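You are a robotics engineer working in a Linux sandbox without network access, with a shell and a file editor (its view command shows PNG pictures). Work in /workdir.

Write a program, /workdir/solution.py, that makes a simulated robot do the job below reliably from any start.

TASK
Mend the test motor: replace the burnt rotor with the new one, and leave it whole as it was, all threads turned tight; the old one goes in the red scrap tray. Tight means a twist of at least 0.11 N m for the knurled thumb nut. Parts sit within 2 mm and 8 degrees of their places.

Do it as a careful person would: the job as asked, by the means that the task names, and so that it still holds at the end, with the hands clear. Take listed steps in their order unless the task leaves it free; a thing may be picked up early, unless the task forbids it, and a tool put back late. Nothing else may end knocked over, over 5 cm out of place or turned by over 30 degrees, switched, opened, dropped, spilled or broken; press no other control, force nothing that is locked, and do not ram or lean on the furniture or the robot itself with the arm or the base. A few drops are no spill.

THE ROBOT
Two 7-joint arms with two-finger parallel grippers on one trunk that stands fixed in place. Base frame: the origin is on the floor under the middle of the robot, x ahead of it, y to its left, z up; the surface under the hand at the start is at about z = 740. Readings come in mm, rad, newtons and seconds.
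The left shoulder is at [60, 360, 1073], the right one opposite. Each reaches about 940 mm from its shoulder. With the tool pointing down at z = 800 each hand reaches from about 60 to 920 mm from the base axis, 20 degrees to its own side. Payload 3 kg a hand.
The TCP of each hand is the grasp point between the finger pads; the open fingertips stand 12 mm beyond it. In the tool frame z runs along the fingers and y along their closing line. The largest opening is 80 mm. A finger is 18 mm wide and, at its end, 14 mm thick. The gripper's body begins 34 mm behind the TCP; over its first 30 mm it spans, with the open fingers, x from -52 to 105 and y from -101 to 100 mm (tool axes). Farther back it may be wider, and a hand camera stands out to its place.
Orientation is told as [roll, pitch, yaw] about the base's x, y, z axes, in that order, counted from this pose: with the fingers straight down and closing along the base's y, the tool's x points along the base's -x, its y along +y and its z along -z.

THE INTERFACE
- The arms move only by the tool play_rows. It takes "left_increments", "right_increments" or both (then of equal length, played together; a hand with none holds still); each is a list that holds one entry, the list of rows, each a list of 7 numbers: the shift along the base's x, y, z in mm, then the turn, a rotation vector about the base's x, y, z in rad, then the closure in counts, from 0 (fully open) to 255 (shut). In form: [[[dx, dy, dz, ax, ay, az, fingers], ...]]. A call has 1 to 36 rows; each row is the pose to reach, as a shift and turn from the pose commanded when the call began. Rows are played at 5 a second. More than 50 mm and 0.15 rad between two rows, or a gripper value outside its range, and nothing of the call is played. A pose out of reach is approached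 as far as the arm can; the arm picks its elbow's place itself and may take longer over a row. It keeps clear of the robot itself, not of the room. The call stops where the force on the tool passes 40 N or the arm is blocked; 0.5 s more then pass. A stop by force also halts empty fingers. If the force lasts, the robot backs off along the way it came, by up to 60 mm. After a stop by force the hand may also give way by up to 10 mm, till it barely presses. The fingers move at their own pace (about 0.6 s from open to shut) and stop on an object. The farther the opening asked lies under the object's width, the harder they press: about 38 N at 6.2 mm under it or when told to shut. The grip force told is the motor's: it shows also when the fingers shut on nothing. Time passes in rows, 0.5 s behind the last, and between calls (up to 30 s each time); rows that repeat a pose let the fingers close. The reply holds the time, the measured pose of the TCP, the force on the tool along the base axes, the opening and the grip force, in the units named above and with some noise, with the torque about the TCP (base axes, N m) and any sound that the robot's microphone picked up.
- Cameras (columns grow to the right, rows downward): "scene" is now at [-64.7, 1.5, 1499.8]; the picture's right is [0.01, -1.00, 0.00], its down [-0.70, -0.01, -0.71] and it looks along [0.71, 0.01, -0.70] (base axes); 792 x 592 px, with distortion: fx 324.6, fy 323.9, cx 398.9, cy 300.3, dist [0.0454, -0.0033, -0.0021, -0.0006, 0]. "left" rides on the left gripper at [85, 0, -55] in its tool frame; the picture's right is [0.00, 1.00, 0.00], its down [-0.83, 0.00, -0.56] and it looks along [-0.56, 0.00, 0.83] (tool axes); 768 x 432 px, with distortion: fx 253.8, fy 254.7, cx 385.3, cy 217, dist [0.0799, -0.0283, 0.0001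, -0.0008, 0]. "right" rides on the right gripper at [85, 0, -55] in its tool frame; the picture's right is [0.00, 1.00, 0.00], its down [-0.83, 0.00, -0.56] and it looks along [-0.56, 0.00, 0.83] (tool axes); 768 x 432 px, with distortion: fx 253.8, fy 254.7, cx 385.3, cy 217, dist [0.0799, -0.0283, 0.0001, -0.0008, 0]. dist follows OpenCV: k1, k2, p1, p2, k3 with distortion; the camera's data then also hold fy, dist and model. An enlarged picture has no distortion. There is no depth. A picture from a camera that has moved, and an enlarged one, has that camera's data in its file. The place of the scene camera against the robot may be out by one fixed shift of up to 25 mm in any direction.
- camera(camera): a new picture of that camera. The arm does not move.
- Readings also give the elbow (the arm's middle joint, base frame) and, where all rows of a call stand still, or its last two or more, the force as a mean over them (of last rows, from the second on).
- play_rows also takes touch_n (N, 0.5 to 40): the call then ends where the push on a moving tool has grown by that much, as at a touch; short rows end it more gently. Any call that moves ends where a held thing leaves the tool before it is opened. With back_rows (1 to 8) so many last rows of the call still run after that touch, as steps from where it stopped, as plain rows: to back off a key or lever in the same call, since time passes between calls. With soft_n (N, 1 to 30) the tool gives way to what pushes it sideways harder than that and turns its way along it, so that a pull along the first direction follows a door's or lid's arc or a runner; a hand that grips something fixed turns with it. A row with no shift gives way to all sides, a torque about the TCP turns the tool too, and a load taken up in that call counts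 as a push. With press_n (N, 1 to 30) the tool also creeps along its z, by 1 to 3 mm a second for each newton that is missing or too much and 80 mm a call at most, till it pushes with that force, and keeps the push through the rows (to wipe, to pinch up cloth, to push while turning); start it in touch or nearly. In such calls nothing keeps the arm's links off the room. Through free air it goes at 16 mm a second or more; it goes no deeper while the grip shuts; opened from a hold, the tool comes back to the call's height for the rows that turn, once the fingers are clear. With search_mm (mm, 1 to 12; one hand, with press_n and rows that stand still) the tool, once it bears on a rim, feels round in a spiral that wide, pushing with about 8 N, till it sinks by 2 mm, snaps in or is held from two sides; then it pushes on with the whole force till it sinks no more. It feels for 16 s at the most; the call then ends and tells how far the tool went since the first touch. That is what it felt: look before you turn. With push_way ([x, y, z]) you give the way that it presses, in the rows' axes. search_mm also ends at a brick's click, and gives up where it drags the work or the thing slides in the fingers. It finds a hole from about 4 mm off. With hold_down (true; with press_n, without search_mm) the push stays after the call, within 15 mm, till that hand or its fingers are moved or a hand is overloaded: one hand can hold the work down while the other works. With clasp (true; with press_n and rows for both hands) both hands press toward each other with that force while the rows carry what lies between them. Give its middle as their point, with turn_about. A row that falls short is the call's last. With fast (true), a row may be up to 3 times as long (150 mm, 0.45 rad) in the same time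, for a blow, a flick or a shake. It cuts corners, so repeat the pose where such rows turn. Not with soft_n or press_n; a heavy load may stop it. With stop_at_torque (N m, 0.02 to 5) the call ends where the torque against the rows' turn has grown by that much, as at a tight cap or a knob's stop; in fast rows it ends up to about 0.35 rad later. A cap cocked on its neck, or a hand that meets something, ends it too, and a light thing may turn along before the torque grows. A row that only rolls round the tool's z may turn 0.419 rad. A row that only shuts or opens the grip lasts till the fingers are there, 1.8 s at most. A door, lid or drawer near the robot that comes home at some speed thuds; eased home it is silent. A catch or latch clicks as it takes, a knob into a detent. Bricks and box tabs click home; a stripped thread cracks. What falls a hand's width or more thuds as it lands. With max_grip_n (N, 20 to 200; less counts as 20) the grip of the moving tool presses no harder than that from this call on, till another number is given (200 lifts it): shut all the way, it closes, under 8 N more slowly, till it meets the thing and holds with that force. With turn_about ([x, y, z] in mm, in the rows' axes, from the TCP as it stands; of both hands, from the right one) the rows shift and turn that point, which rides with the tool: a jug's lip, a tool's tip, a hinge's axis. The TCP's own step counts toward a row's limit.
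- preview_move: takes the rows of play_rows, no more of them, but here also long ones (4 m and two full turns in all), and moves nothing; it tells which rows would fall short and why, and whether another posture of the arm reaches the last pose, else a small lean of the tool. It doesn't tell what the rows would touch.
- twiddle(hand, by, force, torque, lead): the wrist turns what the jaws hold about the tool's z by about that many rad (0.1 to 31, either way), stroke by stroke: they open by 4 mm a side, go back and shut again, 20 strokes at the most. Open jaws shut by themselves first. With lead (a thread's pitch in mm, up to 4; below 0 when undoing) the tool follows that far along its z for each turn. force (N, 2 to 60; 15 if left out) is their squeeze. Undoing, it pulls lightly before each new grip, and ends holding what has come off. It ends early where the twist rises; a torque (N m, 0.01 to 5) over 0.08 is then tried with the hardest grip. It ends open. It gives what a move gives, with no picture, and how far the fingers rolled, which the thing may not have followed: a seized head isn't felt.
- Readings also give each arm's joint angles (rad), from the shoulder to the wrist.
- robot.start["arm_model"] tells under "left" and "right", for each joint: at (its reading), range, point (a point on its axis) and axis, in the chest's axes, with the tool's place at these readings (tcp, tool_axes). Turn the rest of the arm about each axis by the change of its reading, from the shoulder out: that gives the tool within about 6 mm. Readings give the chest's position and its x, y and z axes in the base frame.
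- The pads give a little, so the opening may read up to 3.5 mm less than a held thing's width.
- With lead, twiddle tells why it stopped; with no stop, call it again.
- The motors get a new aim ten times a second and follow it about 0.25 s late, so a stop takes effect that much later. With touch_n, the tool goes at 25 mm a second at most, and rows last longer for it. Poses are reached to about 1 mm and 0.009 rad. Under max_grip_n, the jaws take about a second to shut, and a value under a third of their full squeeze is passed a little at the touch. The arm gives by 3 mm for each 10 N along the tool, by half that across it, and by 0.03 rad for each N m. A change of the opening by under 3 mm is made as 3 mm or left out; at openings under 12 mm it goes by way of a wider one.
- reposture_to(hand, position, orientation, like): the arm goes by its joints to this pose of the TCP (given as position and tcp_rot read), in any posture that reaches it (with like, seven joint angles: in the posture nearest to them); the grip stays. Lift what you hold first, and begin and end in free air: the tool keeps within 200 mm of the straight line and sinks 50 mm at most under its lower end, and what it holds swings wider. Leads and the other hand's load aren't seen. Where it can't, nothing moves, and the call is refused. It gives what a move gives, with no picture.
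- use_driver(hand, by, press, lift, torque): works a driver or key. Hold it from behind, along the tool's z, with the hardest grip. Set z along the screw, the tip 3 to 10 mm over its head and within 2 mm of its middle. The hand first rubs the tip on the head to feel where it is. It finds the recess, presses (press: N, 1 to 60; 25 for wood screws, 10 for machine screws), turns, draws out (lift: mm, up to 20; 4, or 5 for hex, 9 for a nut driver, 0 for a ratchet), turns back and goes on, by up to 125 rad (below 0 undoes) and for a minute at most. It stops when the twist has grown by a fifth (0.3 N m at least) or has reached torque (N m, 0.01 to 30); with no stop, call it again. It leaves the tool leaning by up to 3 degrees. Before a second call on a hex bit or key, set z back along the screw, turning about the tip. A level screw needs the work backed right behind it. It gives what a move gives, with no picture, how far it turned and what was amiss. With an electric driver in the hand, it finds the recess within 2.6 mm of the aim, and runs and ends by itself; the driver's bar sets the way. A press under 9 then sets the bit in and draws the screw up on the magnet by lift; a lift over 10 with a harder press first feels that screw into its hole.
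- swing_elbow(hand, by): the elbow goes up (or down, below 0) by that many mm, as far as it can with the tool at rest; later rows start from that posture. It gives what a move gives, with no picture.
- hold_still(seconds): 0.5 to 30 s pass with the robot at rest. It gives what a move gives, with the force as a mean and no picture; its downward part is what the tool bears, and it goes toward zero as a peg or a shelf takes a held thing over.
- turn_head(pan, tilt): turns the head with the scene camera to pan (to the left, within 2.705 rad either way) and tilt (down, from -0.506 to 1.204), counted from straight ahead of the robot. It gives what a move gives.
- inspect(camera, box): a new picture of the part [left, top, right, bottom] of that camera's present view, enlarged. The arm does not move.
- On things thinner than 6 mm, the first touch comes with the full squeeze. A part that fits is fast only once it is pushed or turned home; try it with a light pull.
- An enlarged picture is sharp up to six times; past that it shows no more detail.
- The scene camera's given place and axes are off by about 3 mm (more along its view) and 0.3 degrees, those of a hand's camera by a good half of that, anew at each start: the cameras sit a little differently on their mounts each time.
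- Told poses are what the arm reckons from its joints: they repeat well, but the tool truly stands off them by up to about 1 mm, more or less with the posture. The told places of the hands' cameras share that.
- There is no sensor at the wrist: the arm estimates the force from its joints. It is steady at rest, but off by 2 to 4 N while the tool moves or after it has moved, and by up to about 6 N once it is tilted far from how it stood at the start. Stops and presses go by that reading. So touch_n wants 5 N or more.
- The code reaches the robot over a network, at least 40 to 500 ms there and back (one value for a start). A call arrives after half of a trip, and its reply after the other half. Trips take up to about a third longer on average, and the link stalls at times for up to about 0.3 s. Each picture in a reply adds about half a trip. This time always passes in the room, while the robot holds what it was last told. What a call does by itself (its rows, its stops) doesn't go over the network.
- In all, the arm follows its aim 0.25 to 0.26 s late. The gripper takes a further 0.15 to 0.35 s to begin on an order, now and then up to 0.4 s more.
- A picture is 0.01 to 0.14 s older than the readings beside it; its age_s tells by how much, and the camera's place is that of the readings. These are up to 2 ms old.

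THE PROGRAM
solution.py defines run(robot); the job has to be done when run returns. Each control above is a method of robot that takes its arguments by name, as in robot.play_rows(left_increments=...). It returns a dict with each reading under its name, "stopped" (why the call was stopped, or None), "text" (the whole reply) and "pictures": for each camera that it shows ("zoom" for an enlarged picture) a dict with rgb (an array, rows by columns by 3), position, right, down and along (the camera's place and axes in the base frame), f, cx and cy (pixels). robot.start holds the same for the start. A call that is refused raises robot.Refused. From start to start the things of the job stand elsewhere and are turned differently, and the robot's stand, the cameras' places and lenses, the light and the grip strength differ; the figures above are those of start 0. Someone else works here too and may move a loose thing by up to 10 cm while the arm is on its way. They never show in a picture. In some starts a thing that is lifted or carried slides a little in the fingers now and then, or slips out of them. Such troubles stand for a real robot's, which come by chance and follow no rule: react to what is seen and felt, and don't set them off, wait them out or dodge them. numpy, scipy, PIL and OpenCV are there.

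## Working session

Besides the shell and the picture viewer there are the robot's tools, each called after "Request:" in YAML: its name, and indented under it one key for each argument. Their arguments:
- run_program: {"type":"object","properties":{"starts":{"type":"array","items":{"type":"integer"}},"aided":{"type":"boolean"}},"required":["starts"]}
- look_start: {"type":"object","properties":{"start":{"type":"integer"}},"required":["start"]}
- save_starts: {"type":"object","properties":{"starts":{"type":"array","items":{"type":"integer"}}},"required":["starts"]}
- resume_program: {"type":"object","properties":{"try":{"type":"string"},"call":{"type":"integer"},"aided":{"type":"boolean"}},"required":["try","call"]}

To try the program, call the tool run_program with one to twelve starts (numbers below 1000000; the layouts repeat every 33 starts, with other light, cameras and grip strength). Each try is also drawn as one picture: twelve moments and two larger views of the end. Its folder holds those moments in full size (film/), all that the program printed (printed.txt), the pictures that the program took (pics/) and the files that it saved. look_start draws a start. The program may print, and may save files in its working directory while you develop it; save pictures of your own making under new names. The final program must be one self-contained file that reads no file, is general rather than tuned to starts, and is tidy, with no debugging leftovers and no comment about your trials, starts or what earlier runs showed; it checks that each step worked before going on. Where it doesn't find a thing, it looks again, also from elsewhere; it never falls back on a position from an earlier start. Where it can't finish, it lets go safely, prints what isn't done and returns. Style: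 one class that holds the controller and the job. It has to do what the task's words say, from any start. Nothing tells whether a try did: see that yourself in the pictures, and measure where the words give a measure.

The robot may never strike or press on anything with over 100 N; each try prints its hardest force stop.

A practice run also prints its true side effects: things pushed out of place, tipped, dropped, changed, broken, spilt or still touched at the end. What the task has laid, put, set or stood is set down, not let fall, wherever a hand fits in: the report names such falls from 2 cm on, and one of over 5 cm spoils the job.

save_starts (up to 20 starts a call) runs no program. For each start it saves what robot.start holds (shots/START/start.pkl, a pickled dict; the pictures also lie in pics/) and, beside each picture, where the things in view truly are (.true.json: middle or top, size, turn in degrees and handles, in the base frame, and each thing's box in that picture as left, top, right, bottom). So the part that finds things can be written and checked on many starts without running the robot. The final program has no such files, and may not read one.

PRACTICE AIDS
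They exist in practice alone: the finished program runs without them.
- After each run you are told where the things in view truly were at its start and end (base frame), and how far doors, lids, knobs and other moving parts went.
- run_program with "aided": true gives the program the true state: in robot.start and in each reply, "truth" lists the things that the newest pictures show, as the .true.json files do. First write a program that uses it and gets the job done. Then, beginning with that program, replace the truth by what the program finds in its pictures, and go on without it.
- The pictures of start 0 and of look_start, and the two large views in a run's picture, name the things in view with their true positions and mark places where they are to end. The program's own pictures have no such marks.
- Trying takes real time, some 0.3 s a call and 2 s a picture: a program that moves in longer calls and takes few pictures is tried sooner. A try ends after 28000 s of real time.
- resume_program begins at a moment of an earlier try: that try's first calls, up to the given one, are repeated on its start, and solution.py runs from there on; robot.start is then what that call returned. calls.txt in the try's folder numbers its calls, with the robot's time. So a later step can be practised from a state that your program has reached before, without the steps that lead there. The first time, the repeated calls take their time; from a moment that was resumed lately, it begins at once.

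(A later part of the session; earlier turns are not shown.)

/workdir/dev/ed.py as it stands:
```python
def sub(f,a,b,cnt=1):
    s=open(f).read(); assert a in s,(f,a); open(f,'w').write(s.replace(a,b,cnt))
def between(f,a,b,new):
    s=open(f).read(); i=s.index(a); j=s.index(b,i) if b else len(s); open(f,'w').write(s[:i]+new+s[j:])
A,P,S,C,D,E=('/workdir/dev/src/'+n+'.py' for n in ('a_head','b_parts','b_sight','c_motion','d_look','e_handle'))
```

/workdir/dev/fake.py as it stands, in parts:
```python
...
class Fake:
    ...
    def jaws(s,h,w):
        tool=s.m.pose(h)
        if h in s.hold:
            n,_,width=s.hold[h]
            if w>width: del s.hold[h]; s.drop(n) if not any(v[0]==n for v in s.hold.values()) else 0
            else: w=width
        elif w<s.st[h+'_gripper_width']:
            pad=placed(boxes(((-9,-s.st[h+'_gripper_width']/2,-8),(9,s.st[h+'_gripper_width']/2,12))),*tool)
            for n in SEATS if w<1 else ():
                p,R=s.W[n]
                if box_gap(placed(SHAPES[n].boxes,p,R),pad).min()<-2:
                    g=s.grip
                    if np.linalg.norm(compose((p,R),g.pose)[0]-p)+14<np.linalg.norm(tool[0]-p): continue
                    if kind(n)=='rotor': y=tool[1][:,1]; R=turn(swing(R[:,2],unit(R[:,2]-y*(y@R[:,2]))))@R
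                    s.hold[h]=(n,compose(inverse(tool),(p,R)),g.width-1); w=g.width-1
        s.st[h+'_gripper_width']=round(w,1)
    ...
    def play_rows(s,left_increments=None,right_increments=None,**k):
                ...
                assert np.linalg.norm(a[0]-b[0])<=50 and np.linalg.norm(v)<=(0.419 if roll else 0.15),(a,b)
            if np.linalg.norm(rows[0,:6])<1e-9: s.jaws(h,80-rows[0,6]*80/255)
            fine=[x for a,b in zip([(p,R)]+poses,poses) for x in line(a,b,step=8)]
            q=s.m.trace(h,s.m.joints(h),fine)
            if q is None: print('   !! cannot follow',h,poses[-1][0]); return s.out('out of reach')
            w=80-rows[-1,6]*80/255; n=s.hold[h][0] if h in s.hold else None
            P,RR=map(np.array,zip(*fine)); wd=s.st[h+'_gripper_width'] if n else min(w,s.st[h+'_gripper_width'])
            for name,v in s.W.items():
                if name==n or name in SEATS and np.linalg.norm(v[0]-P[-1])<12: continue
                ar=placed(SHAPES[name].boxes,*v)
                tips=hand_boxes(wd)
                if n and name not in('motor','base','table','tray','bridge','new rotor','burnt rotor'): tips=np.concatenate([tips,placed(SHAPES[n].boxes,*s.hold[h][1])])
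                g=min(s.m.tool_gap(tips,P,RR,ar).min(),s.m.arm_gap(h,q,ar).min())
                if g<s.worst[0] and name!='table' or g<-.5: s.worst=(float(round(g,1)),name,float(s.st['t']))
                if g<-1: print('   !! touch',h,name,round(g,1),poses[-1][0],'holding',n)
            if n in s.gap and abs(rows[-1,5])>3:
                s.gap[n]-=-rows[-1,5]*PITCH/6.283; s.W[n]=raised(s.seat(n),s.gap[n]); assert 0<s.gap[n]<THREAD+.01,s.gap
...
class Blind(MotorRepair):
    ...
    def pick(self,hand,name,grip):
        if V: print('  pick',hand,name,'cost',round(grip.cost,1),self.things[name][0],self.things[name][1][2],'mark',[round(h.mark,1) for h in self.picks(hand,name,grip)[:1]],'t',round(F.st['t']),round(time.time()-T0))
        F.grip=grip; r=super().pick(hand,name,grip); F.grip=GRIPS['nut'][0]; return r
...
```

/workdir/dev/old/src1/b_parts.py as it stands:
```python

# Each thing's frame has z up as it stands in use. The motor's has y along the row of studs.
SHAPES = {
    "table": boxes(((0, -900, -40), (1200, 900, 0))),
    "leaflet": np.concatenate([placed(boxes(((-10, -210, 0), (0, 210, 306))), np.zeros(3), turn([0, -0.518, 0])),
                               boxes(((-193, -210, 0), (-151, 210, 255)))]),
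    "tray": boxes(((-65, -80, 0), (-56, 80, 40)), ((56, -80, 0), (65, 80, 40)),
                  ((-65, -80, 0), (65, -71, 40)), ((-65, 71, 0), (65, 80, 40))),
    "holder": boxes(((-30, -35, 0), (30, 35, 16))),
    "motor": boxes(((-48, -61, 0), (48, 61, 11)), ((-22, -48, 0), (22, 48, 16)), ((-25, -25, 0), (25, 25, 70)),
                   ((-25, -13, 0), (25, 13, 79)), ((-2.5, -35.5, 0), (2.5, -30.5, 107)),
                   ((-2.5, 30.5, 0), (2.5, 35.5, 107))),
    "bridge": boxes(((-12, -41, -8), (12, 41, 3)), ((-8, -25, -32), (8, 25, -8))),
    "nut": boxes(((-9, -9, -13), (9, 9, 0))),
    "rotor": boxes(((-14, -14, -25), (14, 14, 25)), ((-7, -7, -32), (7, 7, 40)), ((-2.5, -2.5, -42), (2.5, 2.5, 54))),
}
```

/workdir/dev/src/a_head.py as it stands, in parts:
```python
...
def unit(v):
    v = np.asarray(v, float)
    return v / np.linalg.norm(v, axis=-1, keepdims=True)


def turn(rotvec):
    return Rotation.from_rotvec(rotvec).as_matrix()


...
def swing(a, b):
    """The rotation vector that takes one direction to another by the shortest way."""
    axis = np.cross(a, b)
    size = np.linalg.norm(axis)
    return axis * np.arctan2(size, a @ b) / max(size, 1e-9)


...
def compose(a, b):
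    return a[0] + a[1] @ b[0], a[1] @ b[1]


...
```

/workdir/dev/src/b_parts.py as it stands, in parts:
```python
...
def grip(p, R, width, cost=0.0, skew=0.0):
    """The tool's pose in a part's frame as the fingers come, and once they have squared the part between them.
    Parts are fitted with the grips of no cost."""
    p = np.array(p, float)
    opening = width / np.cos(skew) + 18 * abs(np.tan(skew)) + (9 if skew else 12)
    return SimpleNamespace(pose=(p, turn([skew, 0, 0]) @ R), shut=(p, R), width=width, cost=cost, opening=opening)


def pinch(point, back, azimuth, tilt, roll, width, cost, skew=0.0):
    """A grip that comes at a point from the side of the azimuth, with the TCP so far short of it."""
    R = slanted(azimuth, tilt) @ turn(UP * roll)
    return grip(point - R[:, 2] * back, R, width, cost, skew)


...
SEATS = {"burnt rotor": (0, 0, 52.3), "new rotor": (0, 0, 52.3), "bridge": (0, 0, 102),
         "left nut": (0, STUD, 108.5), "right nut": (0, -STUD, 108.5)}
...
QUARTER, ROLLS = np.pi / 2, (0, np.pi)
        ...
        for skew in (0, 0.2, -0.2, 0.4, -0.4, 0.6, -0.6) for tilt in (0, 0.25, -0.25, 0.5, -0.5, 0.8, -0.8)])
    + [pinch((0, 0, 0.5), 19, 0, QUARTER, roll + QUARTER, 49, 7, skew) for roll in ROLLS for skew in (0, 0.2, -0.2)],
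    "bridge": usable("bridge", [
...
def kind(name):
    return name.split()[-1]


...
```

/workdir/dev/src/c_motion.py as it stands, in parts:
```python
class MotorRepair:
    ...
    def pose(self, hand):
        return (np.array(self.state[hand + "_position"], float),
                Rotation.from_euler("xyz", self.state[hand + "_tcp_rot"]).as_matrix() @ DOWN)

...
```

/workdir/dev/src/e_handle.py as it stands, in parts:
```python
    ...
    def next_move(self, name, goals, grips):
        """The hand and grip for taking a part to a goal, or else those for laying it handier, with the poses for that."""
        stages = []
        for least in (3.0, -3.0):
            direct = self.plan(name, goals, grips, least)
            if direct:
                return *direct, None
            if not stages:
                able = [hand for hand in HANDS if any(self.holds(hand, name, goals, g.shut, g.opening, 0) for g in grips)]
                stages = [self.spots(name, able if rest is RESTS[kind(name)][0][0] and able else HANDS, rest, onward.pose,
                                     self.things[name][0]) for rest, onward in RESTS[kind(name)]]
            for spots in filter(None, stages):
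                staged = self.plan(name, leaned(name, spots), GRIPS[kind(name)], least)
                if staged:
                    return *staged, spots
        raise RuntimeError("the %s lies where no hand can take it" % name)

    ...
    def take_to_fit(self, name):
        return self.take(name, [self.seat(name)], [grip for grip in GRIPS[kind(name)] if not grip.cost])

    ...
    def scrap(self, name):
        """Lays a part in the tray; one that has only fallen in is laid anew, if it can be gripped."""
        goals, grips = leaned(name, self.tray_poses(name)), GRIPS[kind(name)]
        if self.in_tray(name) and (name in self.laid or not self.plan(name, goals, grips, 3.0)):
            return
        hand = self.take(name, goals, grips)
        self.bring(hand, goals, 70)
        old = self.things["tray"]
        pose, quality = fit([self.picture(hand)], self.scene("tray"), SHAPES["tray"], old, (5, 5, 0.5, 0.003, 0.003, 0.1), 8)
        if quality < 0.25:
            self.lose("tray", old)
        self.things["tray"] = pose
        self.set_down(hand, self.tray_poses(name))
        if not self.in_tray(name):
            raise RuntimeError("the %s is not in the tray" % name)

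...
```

```bash
cd /workdir/dev; python - <<'EOF'
from ed import *
F='/workdir/dev/fake.py'
sub(F,"if kind(n)=='rotor': y=tool[1][:,1]; R=turn(swing(R[:,2],unit(R[:,2]-y*(y@R[:,2]))))@R","if kind(n)=='rotor': y=tool[1][:,1]; R=turn(swing(R[:,2],unit(R[:,2]-y*(y@R[:,2])) if g.width<40 else y*np.sign(y@R[:,2])))@R")
sub(F,"[round(h.mark,1) for","[round(float(h.mark),1) for")
sub(F,"self.things[name][1][2],'mark'","self.things[name][1][:,2],'mark'")
sub(E,"for least in (3.0, -3.0)","for least in (2.0, -3.0)")
sub(E,"goals, grips, 3.0))","goals, grips, 2.0))")
EOF
export OMP_NUM_THREADS=1; (timeout 560 python fake.py -v $(seq 0 16) > /tmp/f1.txt 2>&1 &  timeout 560 python fake.py -v $(seq 17 32) > /tmp/f2.txt 2>&1; wait); cat /tmp/f1.txt /tmp/f2.txt | grep -v "nut\|bridge cost 0.0\|set .* bridge\|burnt rotor\|mended\|new rotor cost 0.0\|== start" | cut -c1-130
```

```text
  pick right new rotor cost 7 [624.2 -67.5 754.4] [-0.5  0.9 -0. ] mark [10.6] t 198 6
   !! touch right new rotor -1.0 [625.8 -65.8 773.1] holding None
   !! touch right new rotor -2.2 [ 660.1 -420.5  771.7] holding None
  set right new rotor [ 659.6 -419.8  753.9] t 217 6
    0 OK sim 470 cpu 9 pics 39 slips 0 worst (-2.2, 'new rotor', 214.6)
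  pick right new rotor cost 1.0 [ 687.6 -223.9  754.6] [-0.6 -0.8  0. ] mark [11.9] t 219 5
  set right new rotor [ 689.9 -329.8  754.2] t 238 6
    1 OK sim 506 cpu 8 pics 39 slips 0 worst (0.3, 'bridge', 20.9)
  pick right new rotor cost 3.1 [ 757.9 -125.8  755.9] [-1.  -0.2 -0.1] mark [11.9] t 194 6
   !! touch right holder -1.4 [ 757.7 -126.8  761.3] holding new rotor
  set right new rotor [ 660.3 -389.7  753.8] t 216 7
    2 OK sim 478 cpu 10 pics 39 slips 0 worst (-1.4, 'holder', 204.4)
  pick right new rotor cost 3.4 [ 648.4 -163.8  754.2] [ 0.2  1.  -0. ] mark [11.4] t 220 15
  set right new rotor [ 660.  -270.3  753.8] t 244 16
    3 OK sim 513 cpu 18 pics 39 slips 0 worst (0.5, 'bridge', 19.9)
  pick right new rotor cost 3.3 [ 645.5 -122.8  754.3] [-1.   0.3 -0. ] mark [11.0] t 199 7
  set right new rotor [ 689.2 -330.2  753.9] t 222 7
    4 OK sim 490 cpu 10 pics 39 slips 0 worst (0.3, 'bridge', 15.3)
  pick left bridge cost 0.6 [719.7  80.1 841.7] [0. 0. 1.] mark [10.9] t 164 4
  pick right new rotor cost 3.0 [622.2  54.6 754.2] [ 0.8  0.6 -0. ] mark [3.1] t 207 8
  set right new rotor [ 629.8 -209.9  754. ] t 228 8
    5 OK sim 495 cpu 10 pics 39 slips 0 worst (-0.0, 'bridge', 17.9)
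  pick right bridge cost 0.6 [770.1  30.  841.8] [0. 0. 1.] mark [10.9] t 182 4
  pick right new rotor cost 2.3 [683.  -62.4 754.4] [ 1.  -0.3 -0. ] mark [11.8] t 235 9
  set right new rotor [ 810.1 -269.5  753.7] t 261 9
Trouble: the bridge lies where no hand can take it
Trouble: the bridge lies where no hand can take it
Trouble: the bridge lies where no hand can take it
Trouble: the bridge lies where no hand can take it
Trouble: the bridge lies where no hand can take it
Trouble: the bridge lies where no hand can take it
Trouble: the bridge lies where no hand can take it
Trouble: the bridge lies where no hand can take it
Trouble: the bridge lies where no hand can take it
Trouble: the bridge lies where no hand can take it
    6 FAILED sim 296 cpu 81 pics 25 slips 0 worst (0.0, 'bridge', 20.1)
  pick right new rotor cost 1.0 [ 684.8 -215.6  754.4] [0.7 0.7 0. ] mark [11.2] t 224 6
  set right new rotor [ 689.9 -239.4  754.3] t 245 6
    7 OK sim 508 cpu 9 pics 39 slips 0 worst (0.0, 'bridge', 22.8)
  pick right new rotor cost 1.0 [642.7 -19.6 754.4] [-0.8 -0.6  0. ] mark [3.8] t 217 9
  set right new rotor [ 690.  -270.3  754.1] t 238 9
    8 OK sim 498 cpu 12 pics 39 slips 0 worst (0.3, 'bridge', 97.3)
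  pick right new rotor cost 5.8 [761.1  43.4 754.9] [-0.8  0.5 -0. ] mark [2.8] t 198 6
   !! touch right new rotor -5.8 [791.5  22.3 761.2] holding None
   !! touch right new rotor -9.2 [ 632.5 -282.3  759.9] holding None
   !! touch right new rotor -3.3 [ 635.8 -288.   809.5] holding None
Trouble: the new rotor is not where it was
    9 OK sim 492 cpu 10 pics 42 slips 0 worst (-3.3, 'new rotor', 222.2)
  pick right bridge cost 0.6 [770.1  30.2 841.9] [0. 0. 1.] mark [10.9] t 171 3
  pick right new rotor cost 4.4 [ 880.  -133.   754.5] [1.  0.3 0. ] mark [10.4] t 224 10
  set right new rotor [ 809.9 -270.7  754.1] t 248 10
Trouble: the bridge lies where no hand can take it
Trouble: the bridge lies where no hand can take it
Trouble: the bridge lies where no hand can take it
Trouble: the bridge lies where no hand can take it
Trouble: the bridge lies where no hand can take it
Trouble: the bridge lies where no hand can take it
Trouble: the bridge lies where no hand can take it
Trouble: the bridge lies where no hand can take it
Trouble: the bridge lies where no hand can take it
Trouble: the bridge lies where no hand can take it
    10 FAILED sim 285 cpu 87 pics 25 slips 0 worst (0.1, 'bridge', 24.2)
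  pick right new rotor cost 7 [ 883.2 -168.7  754.1] [0.2 1.  0. ] mark [7.1] t 198 10
   !! touch right new rotor -2.7 [ 874.2 -165.7  770.4] holding None
   !! touch right new rotor -3.3 [ 863.5 -207.6  771.1] holding None
  set right new rotor [ 869.9 -210.7  754.2] t 221 10
    11 OK sim 480 cpu 12 pics 39 slips 0 worst (-3.3, 'new rotor', 218.3)
  pick right new rotor cost 3.6 [ 869.7 -157.2  754.3] [-0.1 -1.  -0. ] mark [11.5] t 210 8
  set right new rotor [ 869.8 -449.8  753.9] t 230 8
    12 OK sim 505 cpu 10 pics 39 slips 0 worst (0.3, 'bridge', 96.5)
  pick right new rotor cost 3.0 [814.3  -4.2 754.7] [-0.7 -0.7 -0. ] mark [3.6] t 207 7
  set right new rotor [ 599.8 -299.8  754.4] t 237 7
    13 OK sim 515 cpu 10 pics 39 slips 0 worst (0.5, 'bridge', 94.1)
  pick left new rotor cost 7 [792.   82.3 756.6] [-1.   0.1  0.1] mark [10.8] t 221 8
   !! touch left new rotor -3.1 [795.   91.6 772.4] holding None
   !! touch left new rotor -3.8 [780.5 420.6 771.9] holding None
  set left new rotor [780.7 420.4 754. ] t 238 8
    14 OK sim 526 cpu 10 pics 39 slips 0 worst (-3.8, 'new rotor', 235.5)
  pick right bridge cost 0.6 [770.2  30.1 841.8] [0. 0. 1.] mark [10.9] t 167 3
  pick left new rotor cost 4.9 [706.1  79.1 754.5] [0.1 1.  0. ] mark [7.6] t 219 6
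   !! touch left new rotor -2.3 [592.2 397.5 757.4] holding None
   !! touch left new rotor -1.9 [592.2 409.9 805.8] holding None
  set left new rotor [600.1 359.5 754.5] t 236 6
Trouble: the bridge lies where no hand can take it
Trouble: the bridge lies where no hand can take it
Trouble: the bridge lies where no hand can take it
Trouble: the bridge lies where no hand can take it
Trouble: the bridge lies where no hand can take it
Trouble: the bridge lies where no hand can take it
Trouble: the bridge lies where no hand can take it
Trouble: the bridge lies where no hand can take it
Trouble: the bridge lies where no hand can take it
Trouble: the bridge lies where no hand can take it
    15 FAILED sim 268 cpu 98 pics 25 slips 0 worst (-1.9, 'new rotor', 234.9)
  pick left new rotor cost 3.3 [684.8  43.2 754.3] [0.9 0.5 0. ] mark [6.4] t 217 7
  set left new rotor [660.1 360.6 754. ] t 240 7
    16 OK sim 540 cpu 10 pics 39 slips 0 worst (0.4, 'bridge', 101.4)
  pick right new rotor cost 2.6 [812.6 -53.5 754.1] [ 0.8 -0.6  0. ] mark [3.1] t 199 7
  set right new rotor [ 689.8 -419.5  754.2] t 218 8
    17 OK sim 472 cpu 10 pics 39 slips 0 worst (0.1, 'bridge', 18.4)
  pick right bridge cost 0.6 [770.5  30.1 841.7] [0. 0. 1.] mark [10.9] t 168 3
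  pick right new rotor cost 1.0 [ 671.6 -183.2  754.3] [ 0.6  0.8 -0. ] mark [10.5] t 223 6
  set right new rotor [ 659.8 -209.7  754.1] t 244 6
Trouble: the bridge lies where no hand can take it
Trouble: the bridge lies where no hand can take it
Trouble: the bridge lies where no hand can take it
Trouble: the bridge lies where no hand can take it
Trouble: the bridge lies where no hand can take it
Trouble: the bridge lies where no hand can take it
Trouble: the bridge lies where no hand can take it
Trouble: the bridge lies where no hand can take it
Trouble: the bridge lies where no hand can take it
Trouble: the bridge lies where no hand can take it
    18 FAILED sim 273 cpu 92 pics 25 slips 0 worst (0.2, 'bridge', 22.8)
  pick left new rotor cost 7 [830.1  14.6 754.1] [-0.8 -0.6  0. ] mark [3.7] t 220 8
   !! touch left new rotor -1.2 [826.2  18.5 772.4] holding None
   !! touch left new rotor -2.7 [863.9 357.7 770.7] holding None
  set left new rotor [870.2 361.  754.8] t 240 9
    19 OK sim 517 cpu 11 pics 39 slips 0 worst (-2.7, 'new rotor', 238.0)
  pick left new rotor cost 7 [758.5  48.1 754.3] [1.  0.3 0. ] mark [7.9] t 212 6
  set left new rotor [750.4 330.9 754. ] t 236 6
    20 OK sim 497 cpu 9 pics 39 slips 0 worst (-0.7, 'new rotor', 234.0)
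  pick right new rotor cost 3.3 [ 632.3 -114.9  754.3] [ 0.5 -0.9 -0. ] mark [1.0] t 198 6
  set right new rotor [ 660.  -419.8  754. ] t 216 7
    21 OK sim 469 cpu 9 pics 39 slips 0 worst (0.6, 'bridge', 90.2)
  pick right new rotor cost 7 [649.9  10.2 754.3] [0.1 1.  0. ] mark [6.8] t 219 7
   !! touch right new rotor -1.1 [652.9  10.1 772.5] holding None
   !! touch right new rotor -2.6 [ 662.  -238.7  771.3] holding None
  set right new rotor [ 659.8 -239.3  754.1] t 247 7
    22 OK sim 500 cpu 10 pics 39 slips 0 worst (-2.6, 'new rotor', 244.3)
  pick right new rotor cost 1.0 [ 648.8 -130.8  754.3] [-1.  -0.2  0. ] mark [11.7] t 198 5
  set right new rotor [ 690.6 -330.2  754.4] t 220 6
    23 OK sim 475 cpu 8 pics 39 slips 0 worst (0.8, 'bridge', 465.1195893681363)
  pick right new rotor cost 1.5 [ 623.9 -129.9  754.6] [-1.   0.2  0. ] mark [12.0] t 220 7
  set right new rotor [ 599.5 -179.6  753.9] t 243 7
    24 OK sim 525 cpu 10 pics 39 slips 0 worst (-0.1, 'bridge', 18.5)
    25 OK sim 466 cpu 8 pics 36 slips 0 worst (0.3, 'bridge', 89.7)
  pick right new rotor cost 1.7 [ 837.6 -236.1  754.5] [-0.8  0.7 -0. ] mark [11.9] t 201 6
  set right new rotor [ 719.8 -480.2  753.9] t 224 6
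    26 OK sim 488 cpu 9 pics 39 slips 0 worst (0.2, 'bridge', 89.2)
  pick right new rotor cost 1.5 [ 836.6 -133.9  754. ] [-0.9 -0.3 -0. ] mark [11.4] t 200 5
  set right new rotor [ 660.4 -420.3  754.3] t 223 5
    27 OK sim 491 cpu 8 pics 39 slips 0 worst (0.5, 'bridge', 87.7)
  pick right new rotor cost 1.0 [ 643.2 -288.8  754.2] [-0.1 -1.  -0. ] mark [11.3] t 210 5
  set right new rotor [ 690.1 -390.1  754. ] t 229 5
  pick right new rotor cost 1.5 [ 706.2 -261.3  755.9] [-1.   0.  -0.1] mark [11.8] t 200 5
  set right new rotor [ 599.9 -419.8  754.2] t 221 5
    29 OK sim 472 cpu 7 pics 39 slips 0 worst (0.3, 'bridge', 15.7)
  pick right new rotor cost 3.6 [ 689.1 -127.6  754.2] [ 0.9 -0.4 -0. ] mark [11.0] t 197 6
   !! touch right holder -3.3 [ 689.5 -127.1  756.6] holding new rotor
  set right new rotor [ 600.  -330.   754.3] t 221 6
    30 OK sim 499 cpu 9 pics 39 slips 0 worst (-3.3, 'holder', 209.6)
  pick right new rotor cost 7 [641.2  34.6 754. ] [ 0.8 -0.6 -0. ] mark [2.0] t 217 7
   !! touch right new rotor -1.7 [ 669.4 -270.2  769.6] holding None
  set right new rotor [ 660.  -270.3  753.8] t 238 8
    31 OK sim 521 cpu 10 pics 39 slips 0 worst (-1.7, 'new rotor', 235.9)
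  pick left new rotor cost 7 [783.6  95.2 754.1] [0.9 0.5 0. ] mark [2.0] t 222 7
   !! touch left new rotor -1.1 [785.1  92.8 773. ] holding None
   !! touch left new rotor -1.8 [660.6 359.7 772.1] holding None
  set left new rotor [660.5 359.5 754.1] t 243 8
    32 OK sim 527 cpu 10 pics 39 slips 0 worst (-1.8, 'new rotor', 240.6)
```

```bash
cd /workdir/dev; python - <<'EOF'
from ed import *
F='/workdir/dev/fake.py'
sub(F,"pad).min()<-2:","pad).min()<-1:")
sub(F,"if np.linalg.norm(compose((p,R),g.pose)[0]-p)+14<np.linalg.norm(tool[0]-p): continue","if np.linalg.norm(g.pose[0])+14<np.linalg.norm(tool[0]-p): continue")
sub(F,"R=turn(swing(R[:,2],unit(R[:,2]-y*(y@R[:,2])) if g.width<40 else y*np.sign(y@R[:,2])))@R","Q=turn(swing(R[:,2],unit(R[:,2]-y*(y@R[:,2])) if g.width<40 else y*np.sign(y@R[:,2]))); R=Q@R; p=tool[0]+Q@(p-tool[0])")
sub(F,"if name==n or name in SEATS and np.linalg.norm(v[0]-P[-1])<12: continue","if name==n or name in SEATS and np.linalg.norm(v[0]-P[-1])<12 or 'rotor' in name and np.linalg.norm(v[0]-P,axis=1).min()<45 and not n: continue")
sub(P,"pinch((0, 0, 0.5), 19, 0, QUARTER, roll + QUARTER, 49, 7, skew)","pinch((0, 0, 0.5), 20, 0, QUARTER, roll + QUARTER, 48, 13, skew)")
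sub(P,"Parts are fitted with the grips of no cost.","Parts are fitted with the grips that cost less than 1.")
sub(E,"if not grip.cost])","if grip.cost < 1])")
EOF
export OMP_NUM_THREADS=1; (timeout 570 python fake.py -v -s 0.2 6 10 15 18 9 0 1 2 3 4 5 7 8 > /tmp/f1.txt 2>&1 &  timeout 570 python fake.py -v -s 0.2 $(seq 19 32) > /tmp/f2.txt 2>&1; wait); cat /tmp/f1.txt /tmp/f2.txt | grep  "OK\|FAILED\|!!\|Trouble\|Error\|line" | grep -v slipped | uniq -c | cut -c1-130
```

```text
      9 Trouble: the burnt rotor lies where no hand can take it
      1     6 FAILED sim 246 cpu 375 pics 19 slips 2 worst (0.0, 'bridge', 20.1)
      9 Trouble: the left nut lies where no hand can take it
      1     10 FAILED sim 432 cpu 67 pics 46 slips 5 worst (0.1, 'bridge', 24.2)
      9 Trouble: the bridge lies where no hand can take it
      1     15 FAILED sim 293 cpu 22 pics 29 slips 1 worst (0.0, 'bridge', 22.0)
      1     19 OK sim 519 cpu 12 pics 41 slips 2 worst (0.2, 'bridge', 22.8)
      1     20 OK sim 592 cpu 30 pics 53 slips 2 worst (0.1, 'bridge', 14.1)
      1     21 OK sim 469 cpu 9 pics 39 slips 0 worst (0.6, 'bridge', 90.2)
      1     22 OK sim 558 cpu 12 pics 47 slips 2 worst (0.4, 'bridge', 94.5)
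      1     23 OK sim 498 cpu 10 pics 43 slips 1 worst (0.6, 'bridge', 455.0)
      1     24 OK sim 621 cpu 15 pics 54 slips 3 worst (-0.1, 'bridge', 18.5)
      9 Trouble: the left nut can't be taken in hand
      1     25 FAILED sim 1262 cpu 392 pics 254 slips 3 worst (0.7, 'bridge', 91.7)
      1    !! hidden burnt rotor
      1 Trouble: the burnt rotor is not where it was
      1    !! hidden burnt rotor
      1 Trouble: the burnt rotor is not where it was
      1    !! hidden burnt rotor
      1 Trouble: the burnt rotor is not where it was
      1    !! hidden burnt rotor
      1 Trouble: the burnt rotor is not where it was
      1    !! hidden burnt rotor
      1 Trouble: the burnt rotor is not where it was
      1    !! hidden burnt rotor
      1 Trouble: the burnt rotor is not where it was
      1    !! hidden burnt rotor
      1 Trouble: the burnt rotor is not where it was
      1    !! hidden burnt rotor
      1 Trouble: the burnt rotor is not where it was
      1    !! hidden burnt rotor
      1 Trouble: the burnt rotor is not where it was
      1     26 FAILED sim 341 cpu 50 pics 51 slips 1 worst (0.2, 'bridge', 89.2)
      1     27 OK sim 513 cpu 10 pics 46 slips 1 worst (0.5, 'bridge', 87.7)
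      1    !! cannot follow right [ 721.6 -410.   789.8]
      1 Trouble: the right arm was stopped: out of reach
      1    !! cannot follow right [ 721.6 -410.   799.8]
      1 Trouble: the right arm was stopped: out of reach
      1    !! cannot follow right [ 721.6 -410.   799.8]
      1 Trouble: the right arm was stopped: out of reach
      1    !! cannot follow right [ 721.6 -410.   799.8]
      1 Trouble: the right arm was stopped: out of reach
      1    !! cannot follow right [ 721.6 -410.   799.8]
      1 Trouble: the right arm was stopped: out of reach
      1    !! cannot follow right [ 721.6 -410.   799.8]
      1 Trouble: the right arm was stopped: out of reach
      1    !! cannot follow right [ 721.6 -410.   799.8]
      1 Trouble: the right arm was stopped: out of reach
      1    !! cannot follow right [ 721.6 -410.   799.8]
      1 Trouble: the right arm was stopped: out of reach
      1    !! cannot follow right [ 721.6 -410.   799.8]
      1 Trouble: the right arm was stopped: out of reach
      1     28 FAILED sim 259 cpu 7 pics 25 slips 1 worst (0.5, 'bridge', 102.4)
      1     29 OK sim 520 cpu 9 pics 43 slips 1 worst (0.3, 'bridge', 15.7)
```

```bash
cd /workdir/dev; wc -l src/*.py *.py *.sh; cat src/a_head.py src/b_parts.py
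```

```text
   166 src/a_head.py
   170 src/b_parts.py
   234 src/b_sight.py
   256 src/c_motion.py
   199 src/d_look.py
   386 src/e_handle.py
    30 an1.py
    10 cat.py
    62 dbg.py
    32 dbg_old.py
    22 e1.py
    20 e2.py
    33 e3.py
    40 e4.py
    48 e5.py
    47 e6.py
    51 e7.py
    35 e8.py
    33 e9.py
     5 ed.py
   138 fake.py
    72 geo.py
    30 kin0.py
    18 kin1.py
    25 off.py
    27 rep.py
    11 t1.py
    29 t2.py
    18 t3.py
    10 t4.py
    15 t5.py
    20 t6.py
    20 t7.py
    16 t8.py
    27 viz.py
    76 xlib.py
     4 lg.sh
     2 mk.sh
  2437 total
"""Mend the test motor: change its burnt rotor for the new one and close it up again.

Lengths are in mm and angles in rad, in the robot's base frame. A pose is a pair (p, R).
Things are found by fitting their shapes to the pictures of the hand cameras. A step that goes
wrong raises RuntimeError; it is taken up again once all that was lost has been found.
"""
from types import SimpleNamespace

import cv2
import numpy as np
from scipy.spatial.transform import Rotation

HANDS = ("left", "right")
SIDE = {"left": 1, "right": -1}
TABLE = 740.0
UP = np.array([0.0, 0.0, 1.0])
EYE = np.eye(3)
DOWN = np.diag([-1.0, 1.0, -1.0])
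FLIP = np.diag([-1.0, -1.0, 1.0])
AHEAD = np.array([750.0, 0.0, TABLE])
REST_POSE = {hand: (np.array([600.0, 440.0 * SIDE[hand], 1080.0]), DOWN) for hand in HANDS}
SURVEY_POSE = {hand: (np.array([585.0, 170.0 * SIDE[hand], 1080.0]), DOWN) for hand in HANDS}


# ---- Geometry

def unit(v):
    v = np.asarray(v, float)
    return v / np.linalg.norm(v, axis=-1, keepdims=True)


def turn(rotvec):
    return Rotation.from_rotvec(rotvec).as_matrix()


def rotvec(R):
    return Rotation.from_matrix(R).as_rotvec()


def wrap(angle):
    return (angle + np.pi) % (2 * np.pi) - np.pi


def level(angle):
    return np.stack([np.cos(angle), np.sin(angle), np.zeros_like(angle)], -1)


def swing(a, b):
    """The rotation vector that takes one direction to another by the shortest way."""
    axis = np.cross(a, b)
    size = np.linalg.norm(axis)
    return axis * np.arctan2(size, a @ b) / max(size, 1e-9)


def upright(yaw):
    """The tool pointing down."""
    return turn(UP * yaw) @ DOWN


def slanted(azimuth, tilt):
    """The tool coming in from the side of the azimuth, with its camera on that side."""
    return turn(UP * azimuth) @ turn([0, tilt, 0]) @ FLIP @ DOWN


def compose(a, b):
    return a[0] + a[1] @ b[0], a[1] @ b[1]


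def stacked(poses):
    """Many poses as one pair of arrays."""
    return tuple(map(np.array, zip(*poses)))


def inverse(pose):
    return -pose[1].T @ pose[0], pose[1].T


def raised(pose, by):
    return pose[0] + UP * by, pose[1]


def backed(pose, by):
    return pose[0] - pose[1][..., 2] * by, pose[1]


def apart(a, b):
    """The distance between two poses and the angle between their z axes."""
    return np.linalg.norm(a[0] - b[0]), np.linalg.norm(swing(a[1][:, 2], b[1][:, 2]))


def lean_and_yaw(R):
    """Splits a tool orientation so that R = turn(lean) @ upright(yaw)."""
    lean = swing(-UP, R[:, 2])
    rest = turn(-lean) @ R @ DOWN
    return lean, np.arctan2(rest[1, 0], rest[0, 0])


def line(start, end, laps=0, step=40.0):
    """Poses from start to end, one row apart; laps adds whole turns of the wrist."""
    (lean0, yaw0), (lean1, yaw1) = lean_and_yaw(start[1]), lean_and_yaw(end[1])
    shift, lean, yaw = end[0] - start[0], lean1 - lean0, wrap(yaw1 - yaw0) + 2 * np.pi * laps
    count = int(max(np.linalg.norm(shift) / step, (np.linalg.norm(lean) + abs(yaw)) / 0.14)) + 1
    return [(start[0] + shift * f, turn(lean0 + lean * f) @ upright(yaw0 + yaw * f))
            for f in np.arange(1, count + 1) / count]


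def boxes(*corners):
    """Boxes from pairs of opposite corners; the rows of one are middle, half sizes and three axes."""
    low, high = np.array(corners, float).transpose(1, 0, 2)
    return np.array([[(a + b) / 2, np.abs(b - a) / 2, *EYE] for a, b in zip(low, high)])


def placed(shape, p, R):
    """The boxes of a shape at one pose or at many."""
    out = np.einsum("...ij,bkj->...bki", R, shape)
    out[..., 0, :] += np.asarray(p)[..., None, :]
    out[..., 1, :] = shape[:, 1]
    return out


def heights(b):
    """The lowest and the highest z of each box."""
    half = (np.abs(b[..., 2:, 2]) * b[..., 1, :]).sum(-1)
    return b[..., 0, 2] - half, b[..., 0, 2] + half


def box_gap(a, b):
    """The widest gap along a separating axis between each box of a and each of b; rough from 20 mm on."""
    axes = b[:, 2:].reshape(-1, 3).T
    reach = (np.abs(a[..., 2:, :] @ axes) * a[..., 1, :, None]).sum(-2) + b[:, 1].ravel()
    gaps = np.abs(a[..., 0, :] @ axes - (b[:, 2:] @ b[:, 0, :, None]).ravel()) - reach
    gaps = gaps.reshape(*a.shape[:-2], len(b), 3).max(-1)
    close = np.nonzero(gaps < 20)
    a, b = a[close[:-1]], b[close[-1]]
    axes = np.concatenate([a[:, 2:], np.cross(a[:, 2:, None], b[:, None, 2:]).reshape(-1, 9, 3)], 1)
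    size = np.linalg.norm(axes, axis=-1)
    reach = sum(np.abs(axes @ box[:, 2:].swapaxes(1, 2)) @ box[:, 1, :, None] for box in (a, b))
    gap = (np.abs(axes @ (b[:, 0] - a[:, 0])[..., None]) - reach)[..., 0]
    gaps[close] = np.maximum(gaps[close], np.where(size > 1e-3, gap / np.maximum(size, 1e-3), -np.inf).max(-1))
    return gaps


def point_gap(p, b):
    """The signed distance from each point to each box."""
    along = p @ b[:, 2:].reshape(-1, 3).T - (b[:, 2:] @ b[:, 0, :, None]).ravel()
    d = np.abs(along).reshape(*p.shape[:-1], len(b), 3) - b[:, 1]
    return np.linalg.norm(np.maximum(d, 0), axis=-1) + np.minimum(d.max(-1), 0)


# ---- The robot's shape

def hand_boxes(opening):
    """The hand with its camera and, after these, the fingers, in the tool frame."""
    return boxes(((-24, -101, -60), (24, 101, -34)), ((-33, -101, -126), (33, 101, -60)),
                 ((-52, -25, -100), (-20, 25, -45)), ((62, -22, -85), (105, 22, -34)), ((20, -10, -105), (80, 10, -50)),
                 *[((-wide, side * opening / 2, back), (wide, side * (opening / 2 + thick), front)) for side in (-1, 1)
                   for wide, thick, back, front in ((9, 14, -8, 12), (10, 21, -20, -8), (11, 27, -34, -20))])


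# How far each of those boxes is kept over a top.
HEADROOM = np.repeat([4.0, 1.5], [5, 6])
# Balls round the right arm: the joint each follows, its place from the wrist with all joints at zero, its radius.
LINKS = np.array([(3, 82, 0, -384, 72), (3, 40, 0, -330, 62), (4, 0, 0, -265, 57), (4, 0, 10, -210, 56),
                  (4, 0, 45, -160, 48), (4, 0, 70, -120, 42), (4, 0, 85, -80, 40), (4, 0, 85, -40, 45),
                  (4, 0, 80, 0, 52), (5, 0, 10, 0, 56), (5, -44, 0, -10, 55), (5, -88, 0, -45, 48),
                  (5, -88, 0, 20, 48), (6, -88, 0, 70, 47), (6, -148, 0, 85, 30), (6, -28, 0, 85, 30)])


# ---- The things

MAT, RED, COPPER, BRASS, PALE, DARK, STEEL, PRINT, ANY = range(9)


def block(colour, low, high, R=EYE):
    """A convex piece is a colour, a lower and an upper ring of corners, and the box round them."""
    ring = [(low[0], low[1]), (high[0], low[1]), (high[0], high[1]), (low[0], high[1])]
    rings = np.array([[(*corner, z) for corner in ring] for z in (low[2], high[2])], float)
    return moved([(colour, rings, boxes((low, high))[0])], (0, 0, 0), R)


def disc(colour, low, high, radius, upper_radius=None, at=(0, 0)):
    ring = level(np.arange(20) * np.pi / 10)
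    rings = np.array([ring * r * 1.008 + (*at, z) for z, r in ((low, radius), (high, upper_radius or radius))])
    return [(colour, rings, boxes((rings.min((0, 1)), rings.max((0, 1))))[0])]


def moved(pieces, p, R=EYE):
    return [(colour, rings @ R.T + p, placed(box[None], p, R)[0]) for colour, rings, box in pieces]


def paired(pieces):
    return pieces + moved(pieces, (0, 0, 0), FLIP)


def solid(pieces):
    """The faces, edges and boxes of a thing that is made of convex pieces."""
    normals, corners, ends, sides, sharp, first = [], [], [], [], [], []
    for _, (low, high), _ in pieces:
        n, start = len(low), len(normals)
        first.append(start)
        floor = unit(np.cross(low[2] - low[0], low[1] - low[0]))
        normals += [*unit(np.cross(np.roll(low, -1, 0) - low, high - low)), floor, -floor]
        corners += [*low, low[0], high[0]]
        for i in range(n):
            ends += [(low[i - 1], low[i]), (high[i - 1], high[i]), (low[i], high[i])]
            sides += [(start + (i - 1) % n, start + other) for other in (n, n + 1, i)]
            sharp += [True, True, n == 4]
    return SimpleNamespace(normals=np.array(normals), offsets=np.multiply(normals, corners).sum(1), first=first,
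                           ends=np.array(ends), sides=np.array(sides), sharp=np.array(sharp),
                           colours=np.array([piece[0] for piece in pieces]),
                           boxes=np.array([piece[2] for piece in pieces]),
                           radius=np.linalg.norm(ends, axis=-1).max())


def rotor(winding):
    return (disc(STEEL, -42, 54.3, 2.3) + disc(PALE, -31.2, -25, 5) + disc(winding, -25, -22.5, 5, 11)
            + disc(winding, -22.5, -16.3, 11, 13.3) + disc(STEEL, -16.3, 16.3, 14)
            + disc(winding, 16.3, 23.3, 13.3, 11.2) + disc(winding, 23.3, 26.2, 11.2, 5) + disc(winding, 26.2, 39.5, 7))


def foot(shape, R):
    """How high a shape's origin stands when it rests on a flat top with these axes."""
    return -(shape.ends @ R[2]).min()


def grip(p, R, width, cost=0.0, skew=0.0):
    """The tool's pose in a part's frame as the fingers come, and once they have squared the part between them.
    Parts are fitted with the grips that cost less than 1."""
    p = np.array(p, float)
    opening = width / np.cos(skew) + 18 * abs(np.tan(skew)) + (9 if skew else 12)
    return SimpleNamespace(pose=(p, turn([skew, 0, 0]) @ R), shut=(p, R), width=width, cost=cost, opening=opening)


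def pinch(point, back, azimuth, tilt, roll, width, cost, skew=0.0):
    """A grip that comes at a point from the side of the azimuth, with the TCP so far short of it."""
    R = slanted(azimuth, tilt) @ turn(UP * roll)
    return grip(point - R[:, 2] * back, R, width, cost, skew)


def usable(name, grips):
    """Those of the grips in which the part is in the way of neither hand nor fingers, the cheapest first."""
    def gap(grip):
        return box_gap(placed(hand_boxes(grip.width + 4), *grip.shut), SHAPES[name].boxes).min()

    return sorted((grip for grip in grips if gap(grip) > 0.2), key=lambda grip: grip.cost)


# Each thing's frame has z up as it stands in use. The studs lie along the motor's y.
STUD, PITCH, THREAD = 33.0, 0.8, 4.9
STROKE = 5.2
LEAD = PITCH * STROKE / (2 * np.pi)
NUTS = ("left nut", "right nut")
BIG_THINGS = ("leaflet", "tray", "holder")
SEATS = {"burnt rotor": (0, 0, 52.3), "new rotor": (0, 0, 52.3), "bridge": (0, 0, 102),
         "left nut": (0, STUD, 108.5), "right nut": (0, -STUD, 108.5)}
LYING = turn([0, -np.pi / 2, 0])
PIECES = {
    "table": block(MAT, (0, -560, -40), (1090, 560, 0)) + block(ANY, (0, -1500, -40), (1800, 1500, -0.1)),
    "leaflet": (block(PRINT, (-3, -210, 0), (0, 210, 306), turn([0, -0.518, 0]))
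                + block(PRINT, (-193, -210, 0), (-151, 210, 255))),
    "tray": (block(RED, (-65, -80, 0), (65, 80, 3))
             + paired(block(RED, (60, -80, 0), (65, 80, 40)) + block(RED, (-65, 75, 0), (65, 80, 40))
                      + block(RED, (60, -86, 35), (71, 86, 40)) + block(RED, (-71, 75, 35), (71, 86, 40)))),
    "holder": block(PALE, (-30, -35, 0), (30, 35, 16)) + disc(DARK, 15, 16.1, 3),
    "base": (block(PALE, (-47.5, -61, 0), (47.5, 61, 8))
             + paired(block(BRASS, (16, -48, 8), (22, 48, 16)) + block(BRASS, (-22, 42, 8), (22, 48, 16)))),
    "motor": (block(PALE, (-14, -41, 8), (14, 41, 16)) + block(STEEL, (-10, -28, 16), (10, 28, 32))
              + disc(DARK, 32, 70, 25) + disc(DARK, 69, 70.1, 16)
              + paired(moved(disc(COPPER, -10.5, 10.5, 3.3), (20.5, 0, 75.5), turn([np.pi / 2, 0, 0]))
                       + disc(STEEL, 16, 99, 2.4, at=(0, STUD)) + disc(PALE, 99, 105.8, 2.5, at=(0, STUD))
                       + disc(PALE, 105.8, 107, 2.5, 1.4, (0, STUD)))),
    "bridge": (block(PALE, (-12, -41, -8), (12, 41, 0)) + disc(COPPER, 0, 3, 8) + disc(STEEL, 2, 3.1, 2.7)
               + paired(block(STEEL, (-8, 17, -32), (8, 25, -8)) + disc(STEEL, -8.1, 0.1, 3.1, at=(0, STUD)))),
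    "burnt rotor": rotor(DARK),
    "new rotor": rotor(COPPER),
    **{nut: disc(BRASS, -3.5, 6.5, 8.7) + disc(BRASS, -6.5, -3.5, 5.5) + disc(ANY, -6.55, 6.55, 2.8)
       for nut in NUTS},
}
PIECES["whole"] = PIECES["base"] + PIECES["motor"] + [
    piece for name in ("bridge", *NUTS) for piece in moved(PIECES[name], SEATS[name])]
SHAPES = {name: solid(pieces) for name, pieces in PIECES.items()}
# The colour by which each thing is picked out.
KEYS = {"leaflet": PRINT, "tray": RED, "whole": BRASS, "holder": PALE, "bridge": PALE,
        "burnt rotor": DARK, "new rotor": COPPER, **{nut: BRASS for nut in NUTS}}
# Heights over the seat at which each kind of part is clear of the motor, and is about to enter it.
LIFTS = {"nut": (25, 12), "rotor": (115, 62), "bridge": (45, 20)}
# Turns that leave each kind of part as it is.
SAME = {"nut": turn(np.outer(np.arange(24) * np.pi / 12, UP)), "rotor": turn(np.outer(np.arange(48) * np.pi / 24, UP)),
        "bridge": EYE[None]}
QUARTER, ROLLS = np.pi / 2, (0, np.pi)
GRIPS = {
    "nut": [grip((0, 0, 8.5), DOWN, 18)]
    + [pinch((0, 0, 1.5), 5, 0, tilt, roll, 18, 1) for tilt in np.arange(1, 19) * np.pi / 18 for roll in ROLLS]
    + [pinch((0, 0, 0), 5, 0, QUARTER, roll + QUARTER, 13, 3) for roll in ROLLS],
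    "rotor": [grip((2, 0, 44), slanted(0, np.pi / 4), 14)] + usable("new rotor", [
        pinch((0, 0, z), 0, 0, QUARTER + tilt, roll, width, 1 + abs(z) / 15 + 4 * abs(skew) + 2 * abs(tilt), skew)
        for z, width in ((0, 28), (10, 28), (-10, 28), (39, 14), (-36, 10)) for roll in ROLLS
        for skew in (0, 0.2, -0.2, 0.4, -0.4, 0.6, -0.6) for tilt in (0, 0.25, -0.25, 0.5, -0.5, 0.8, -0.8)])
    + [pinch((0, 0, 0.5), 20, 0, QUARTER, roll + QUARTER, 48, 13, skew) for roll in ROLLS for skew in (0, 0.2, -0.2)],
    "bridge": usable("bridge", [
        pinch((0, y, -4), 4, QUARTER, tilt, roll, 24, 3 * abs(np.sin(tilt / 2)) + abs(y) / 10)
        for y in (0, 15, -15, 28, -28) for tilt in np.arange(-7, 9) * np.pi / 8 for roll in ROLLS])
    + [pinch((0, 0, -26), 8, side, tilt, roll, 50, 2)
       for side in ROLLS for tilt in np.arange(1.1, 3.2, 0.17) for roll in ROLLS]
    + [pinch((0, 0, -2.5), 4, side + tilt, QUARTER, roll + QUARTER, 11, 3)
       for side in ROLLS for tilt in (0, 0.3, -0.3) for roll in ROLLS],
}
# The ways each kind of part lies on a flat top, each with a grip that takes it on towards the first of them.
RESTS = {"nut": [(EYE, GRIPS["nut"][0]), (LYING, pinch((0, 0, 1.5), 5, 0, 0.7, 0, 18, 1)),
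                 (DOWN, pinch((0, 0, 1.5), 5, 0, 2.27, 0, 18, 1))],
         "rotor": [(LYING, GRIPS["rotor"][0])],
         "bridge": [(EYE, GRIPS["bridge"][0])]
         + [(turn([0, -1.43 * np.cos(side), 0]), pinch((0, 0, -26), 8, side, 1.1, np.pi, 50, 2)) for side in ROLLS]
         + [(DOWN, pinch((0, 0, -26), 8, 0, 2.63, np.pi, 50, 2))]}
# How far each kind of part may lean when it is let go, and still falls into its rest.
LEANS = {"nut": (0, 0.35, -0.35), "rotor": (0, 0.3, 0.5), "bridge": (0, 0.2, -0.2)}


def kind(name):
    return name.split()[-1]


def squared(name, pose):
    """A part's pose as seen, less what can't be seen well: a slight lean, and a round part's roll."""
    p, R = pose
    axis = UP * np.sign(R[2, 2]) if abs(R[2, 2]) > 0.99 else R[:, 2]
    if kind(name) == "bridge":
        return p, turn(swing(R[:, 2], axis)) @ R
    x = unit(UP - axis * axis[2] + [1e-6, 0, 0])
    return p, np.column_stack([x, np.cross(axis, x), axis])


def leaned(name, poses):
    """The poses in which a part may be let go to come to rest in one of the given ones."""
    return [(p + UP * (foot(SHAPES[name], R @ tip) - foot(SHAPES[name], R)), R @ tip)
            for tip in turn(np.outer(LEANS[kind(name)], [0, 1, 0])) for p, R in poses]
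```

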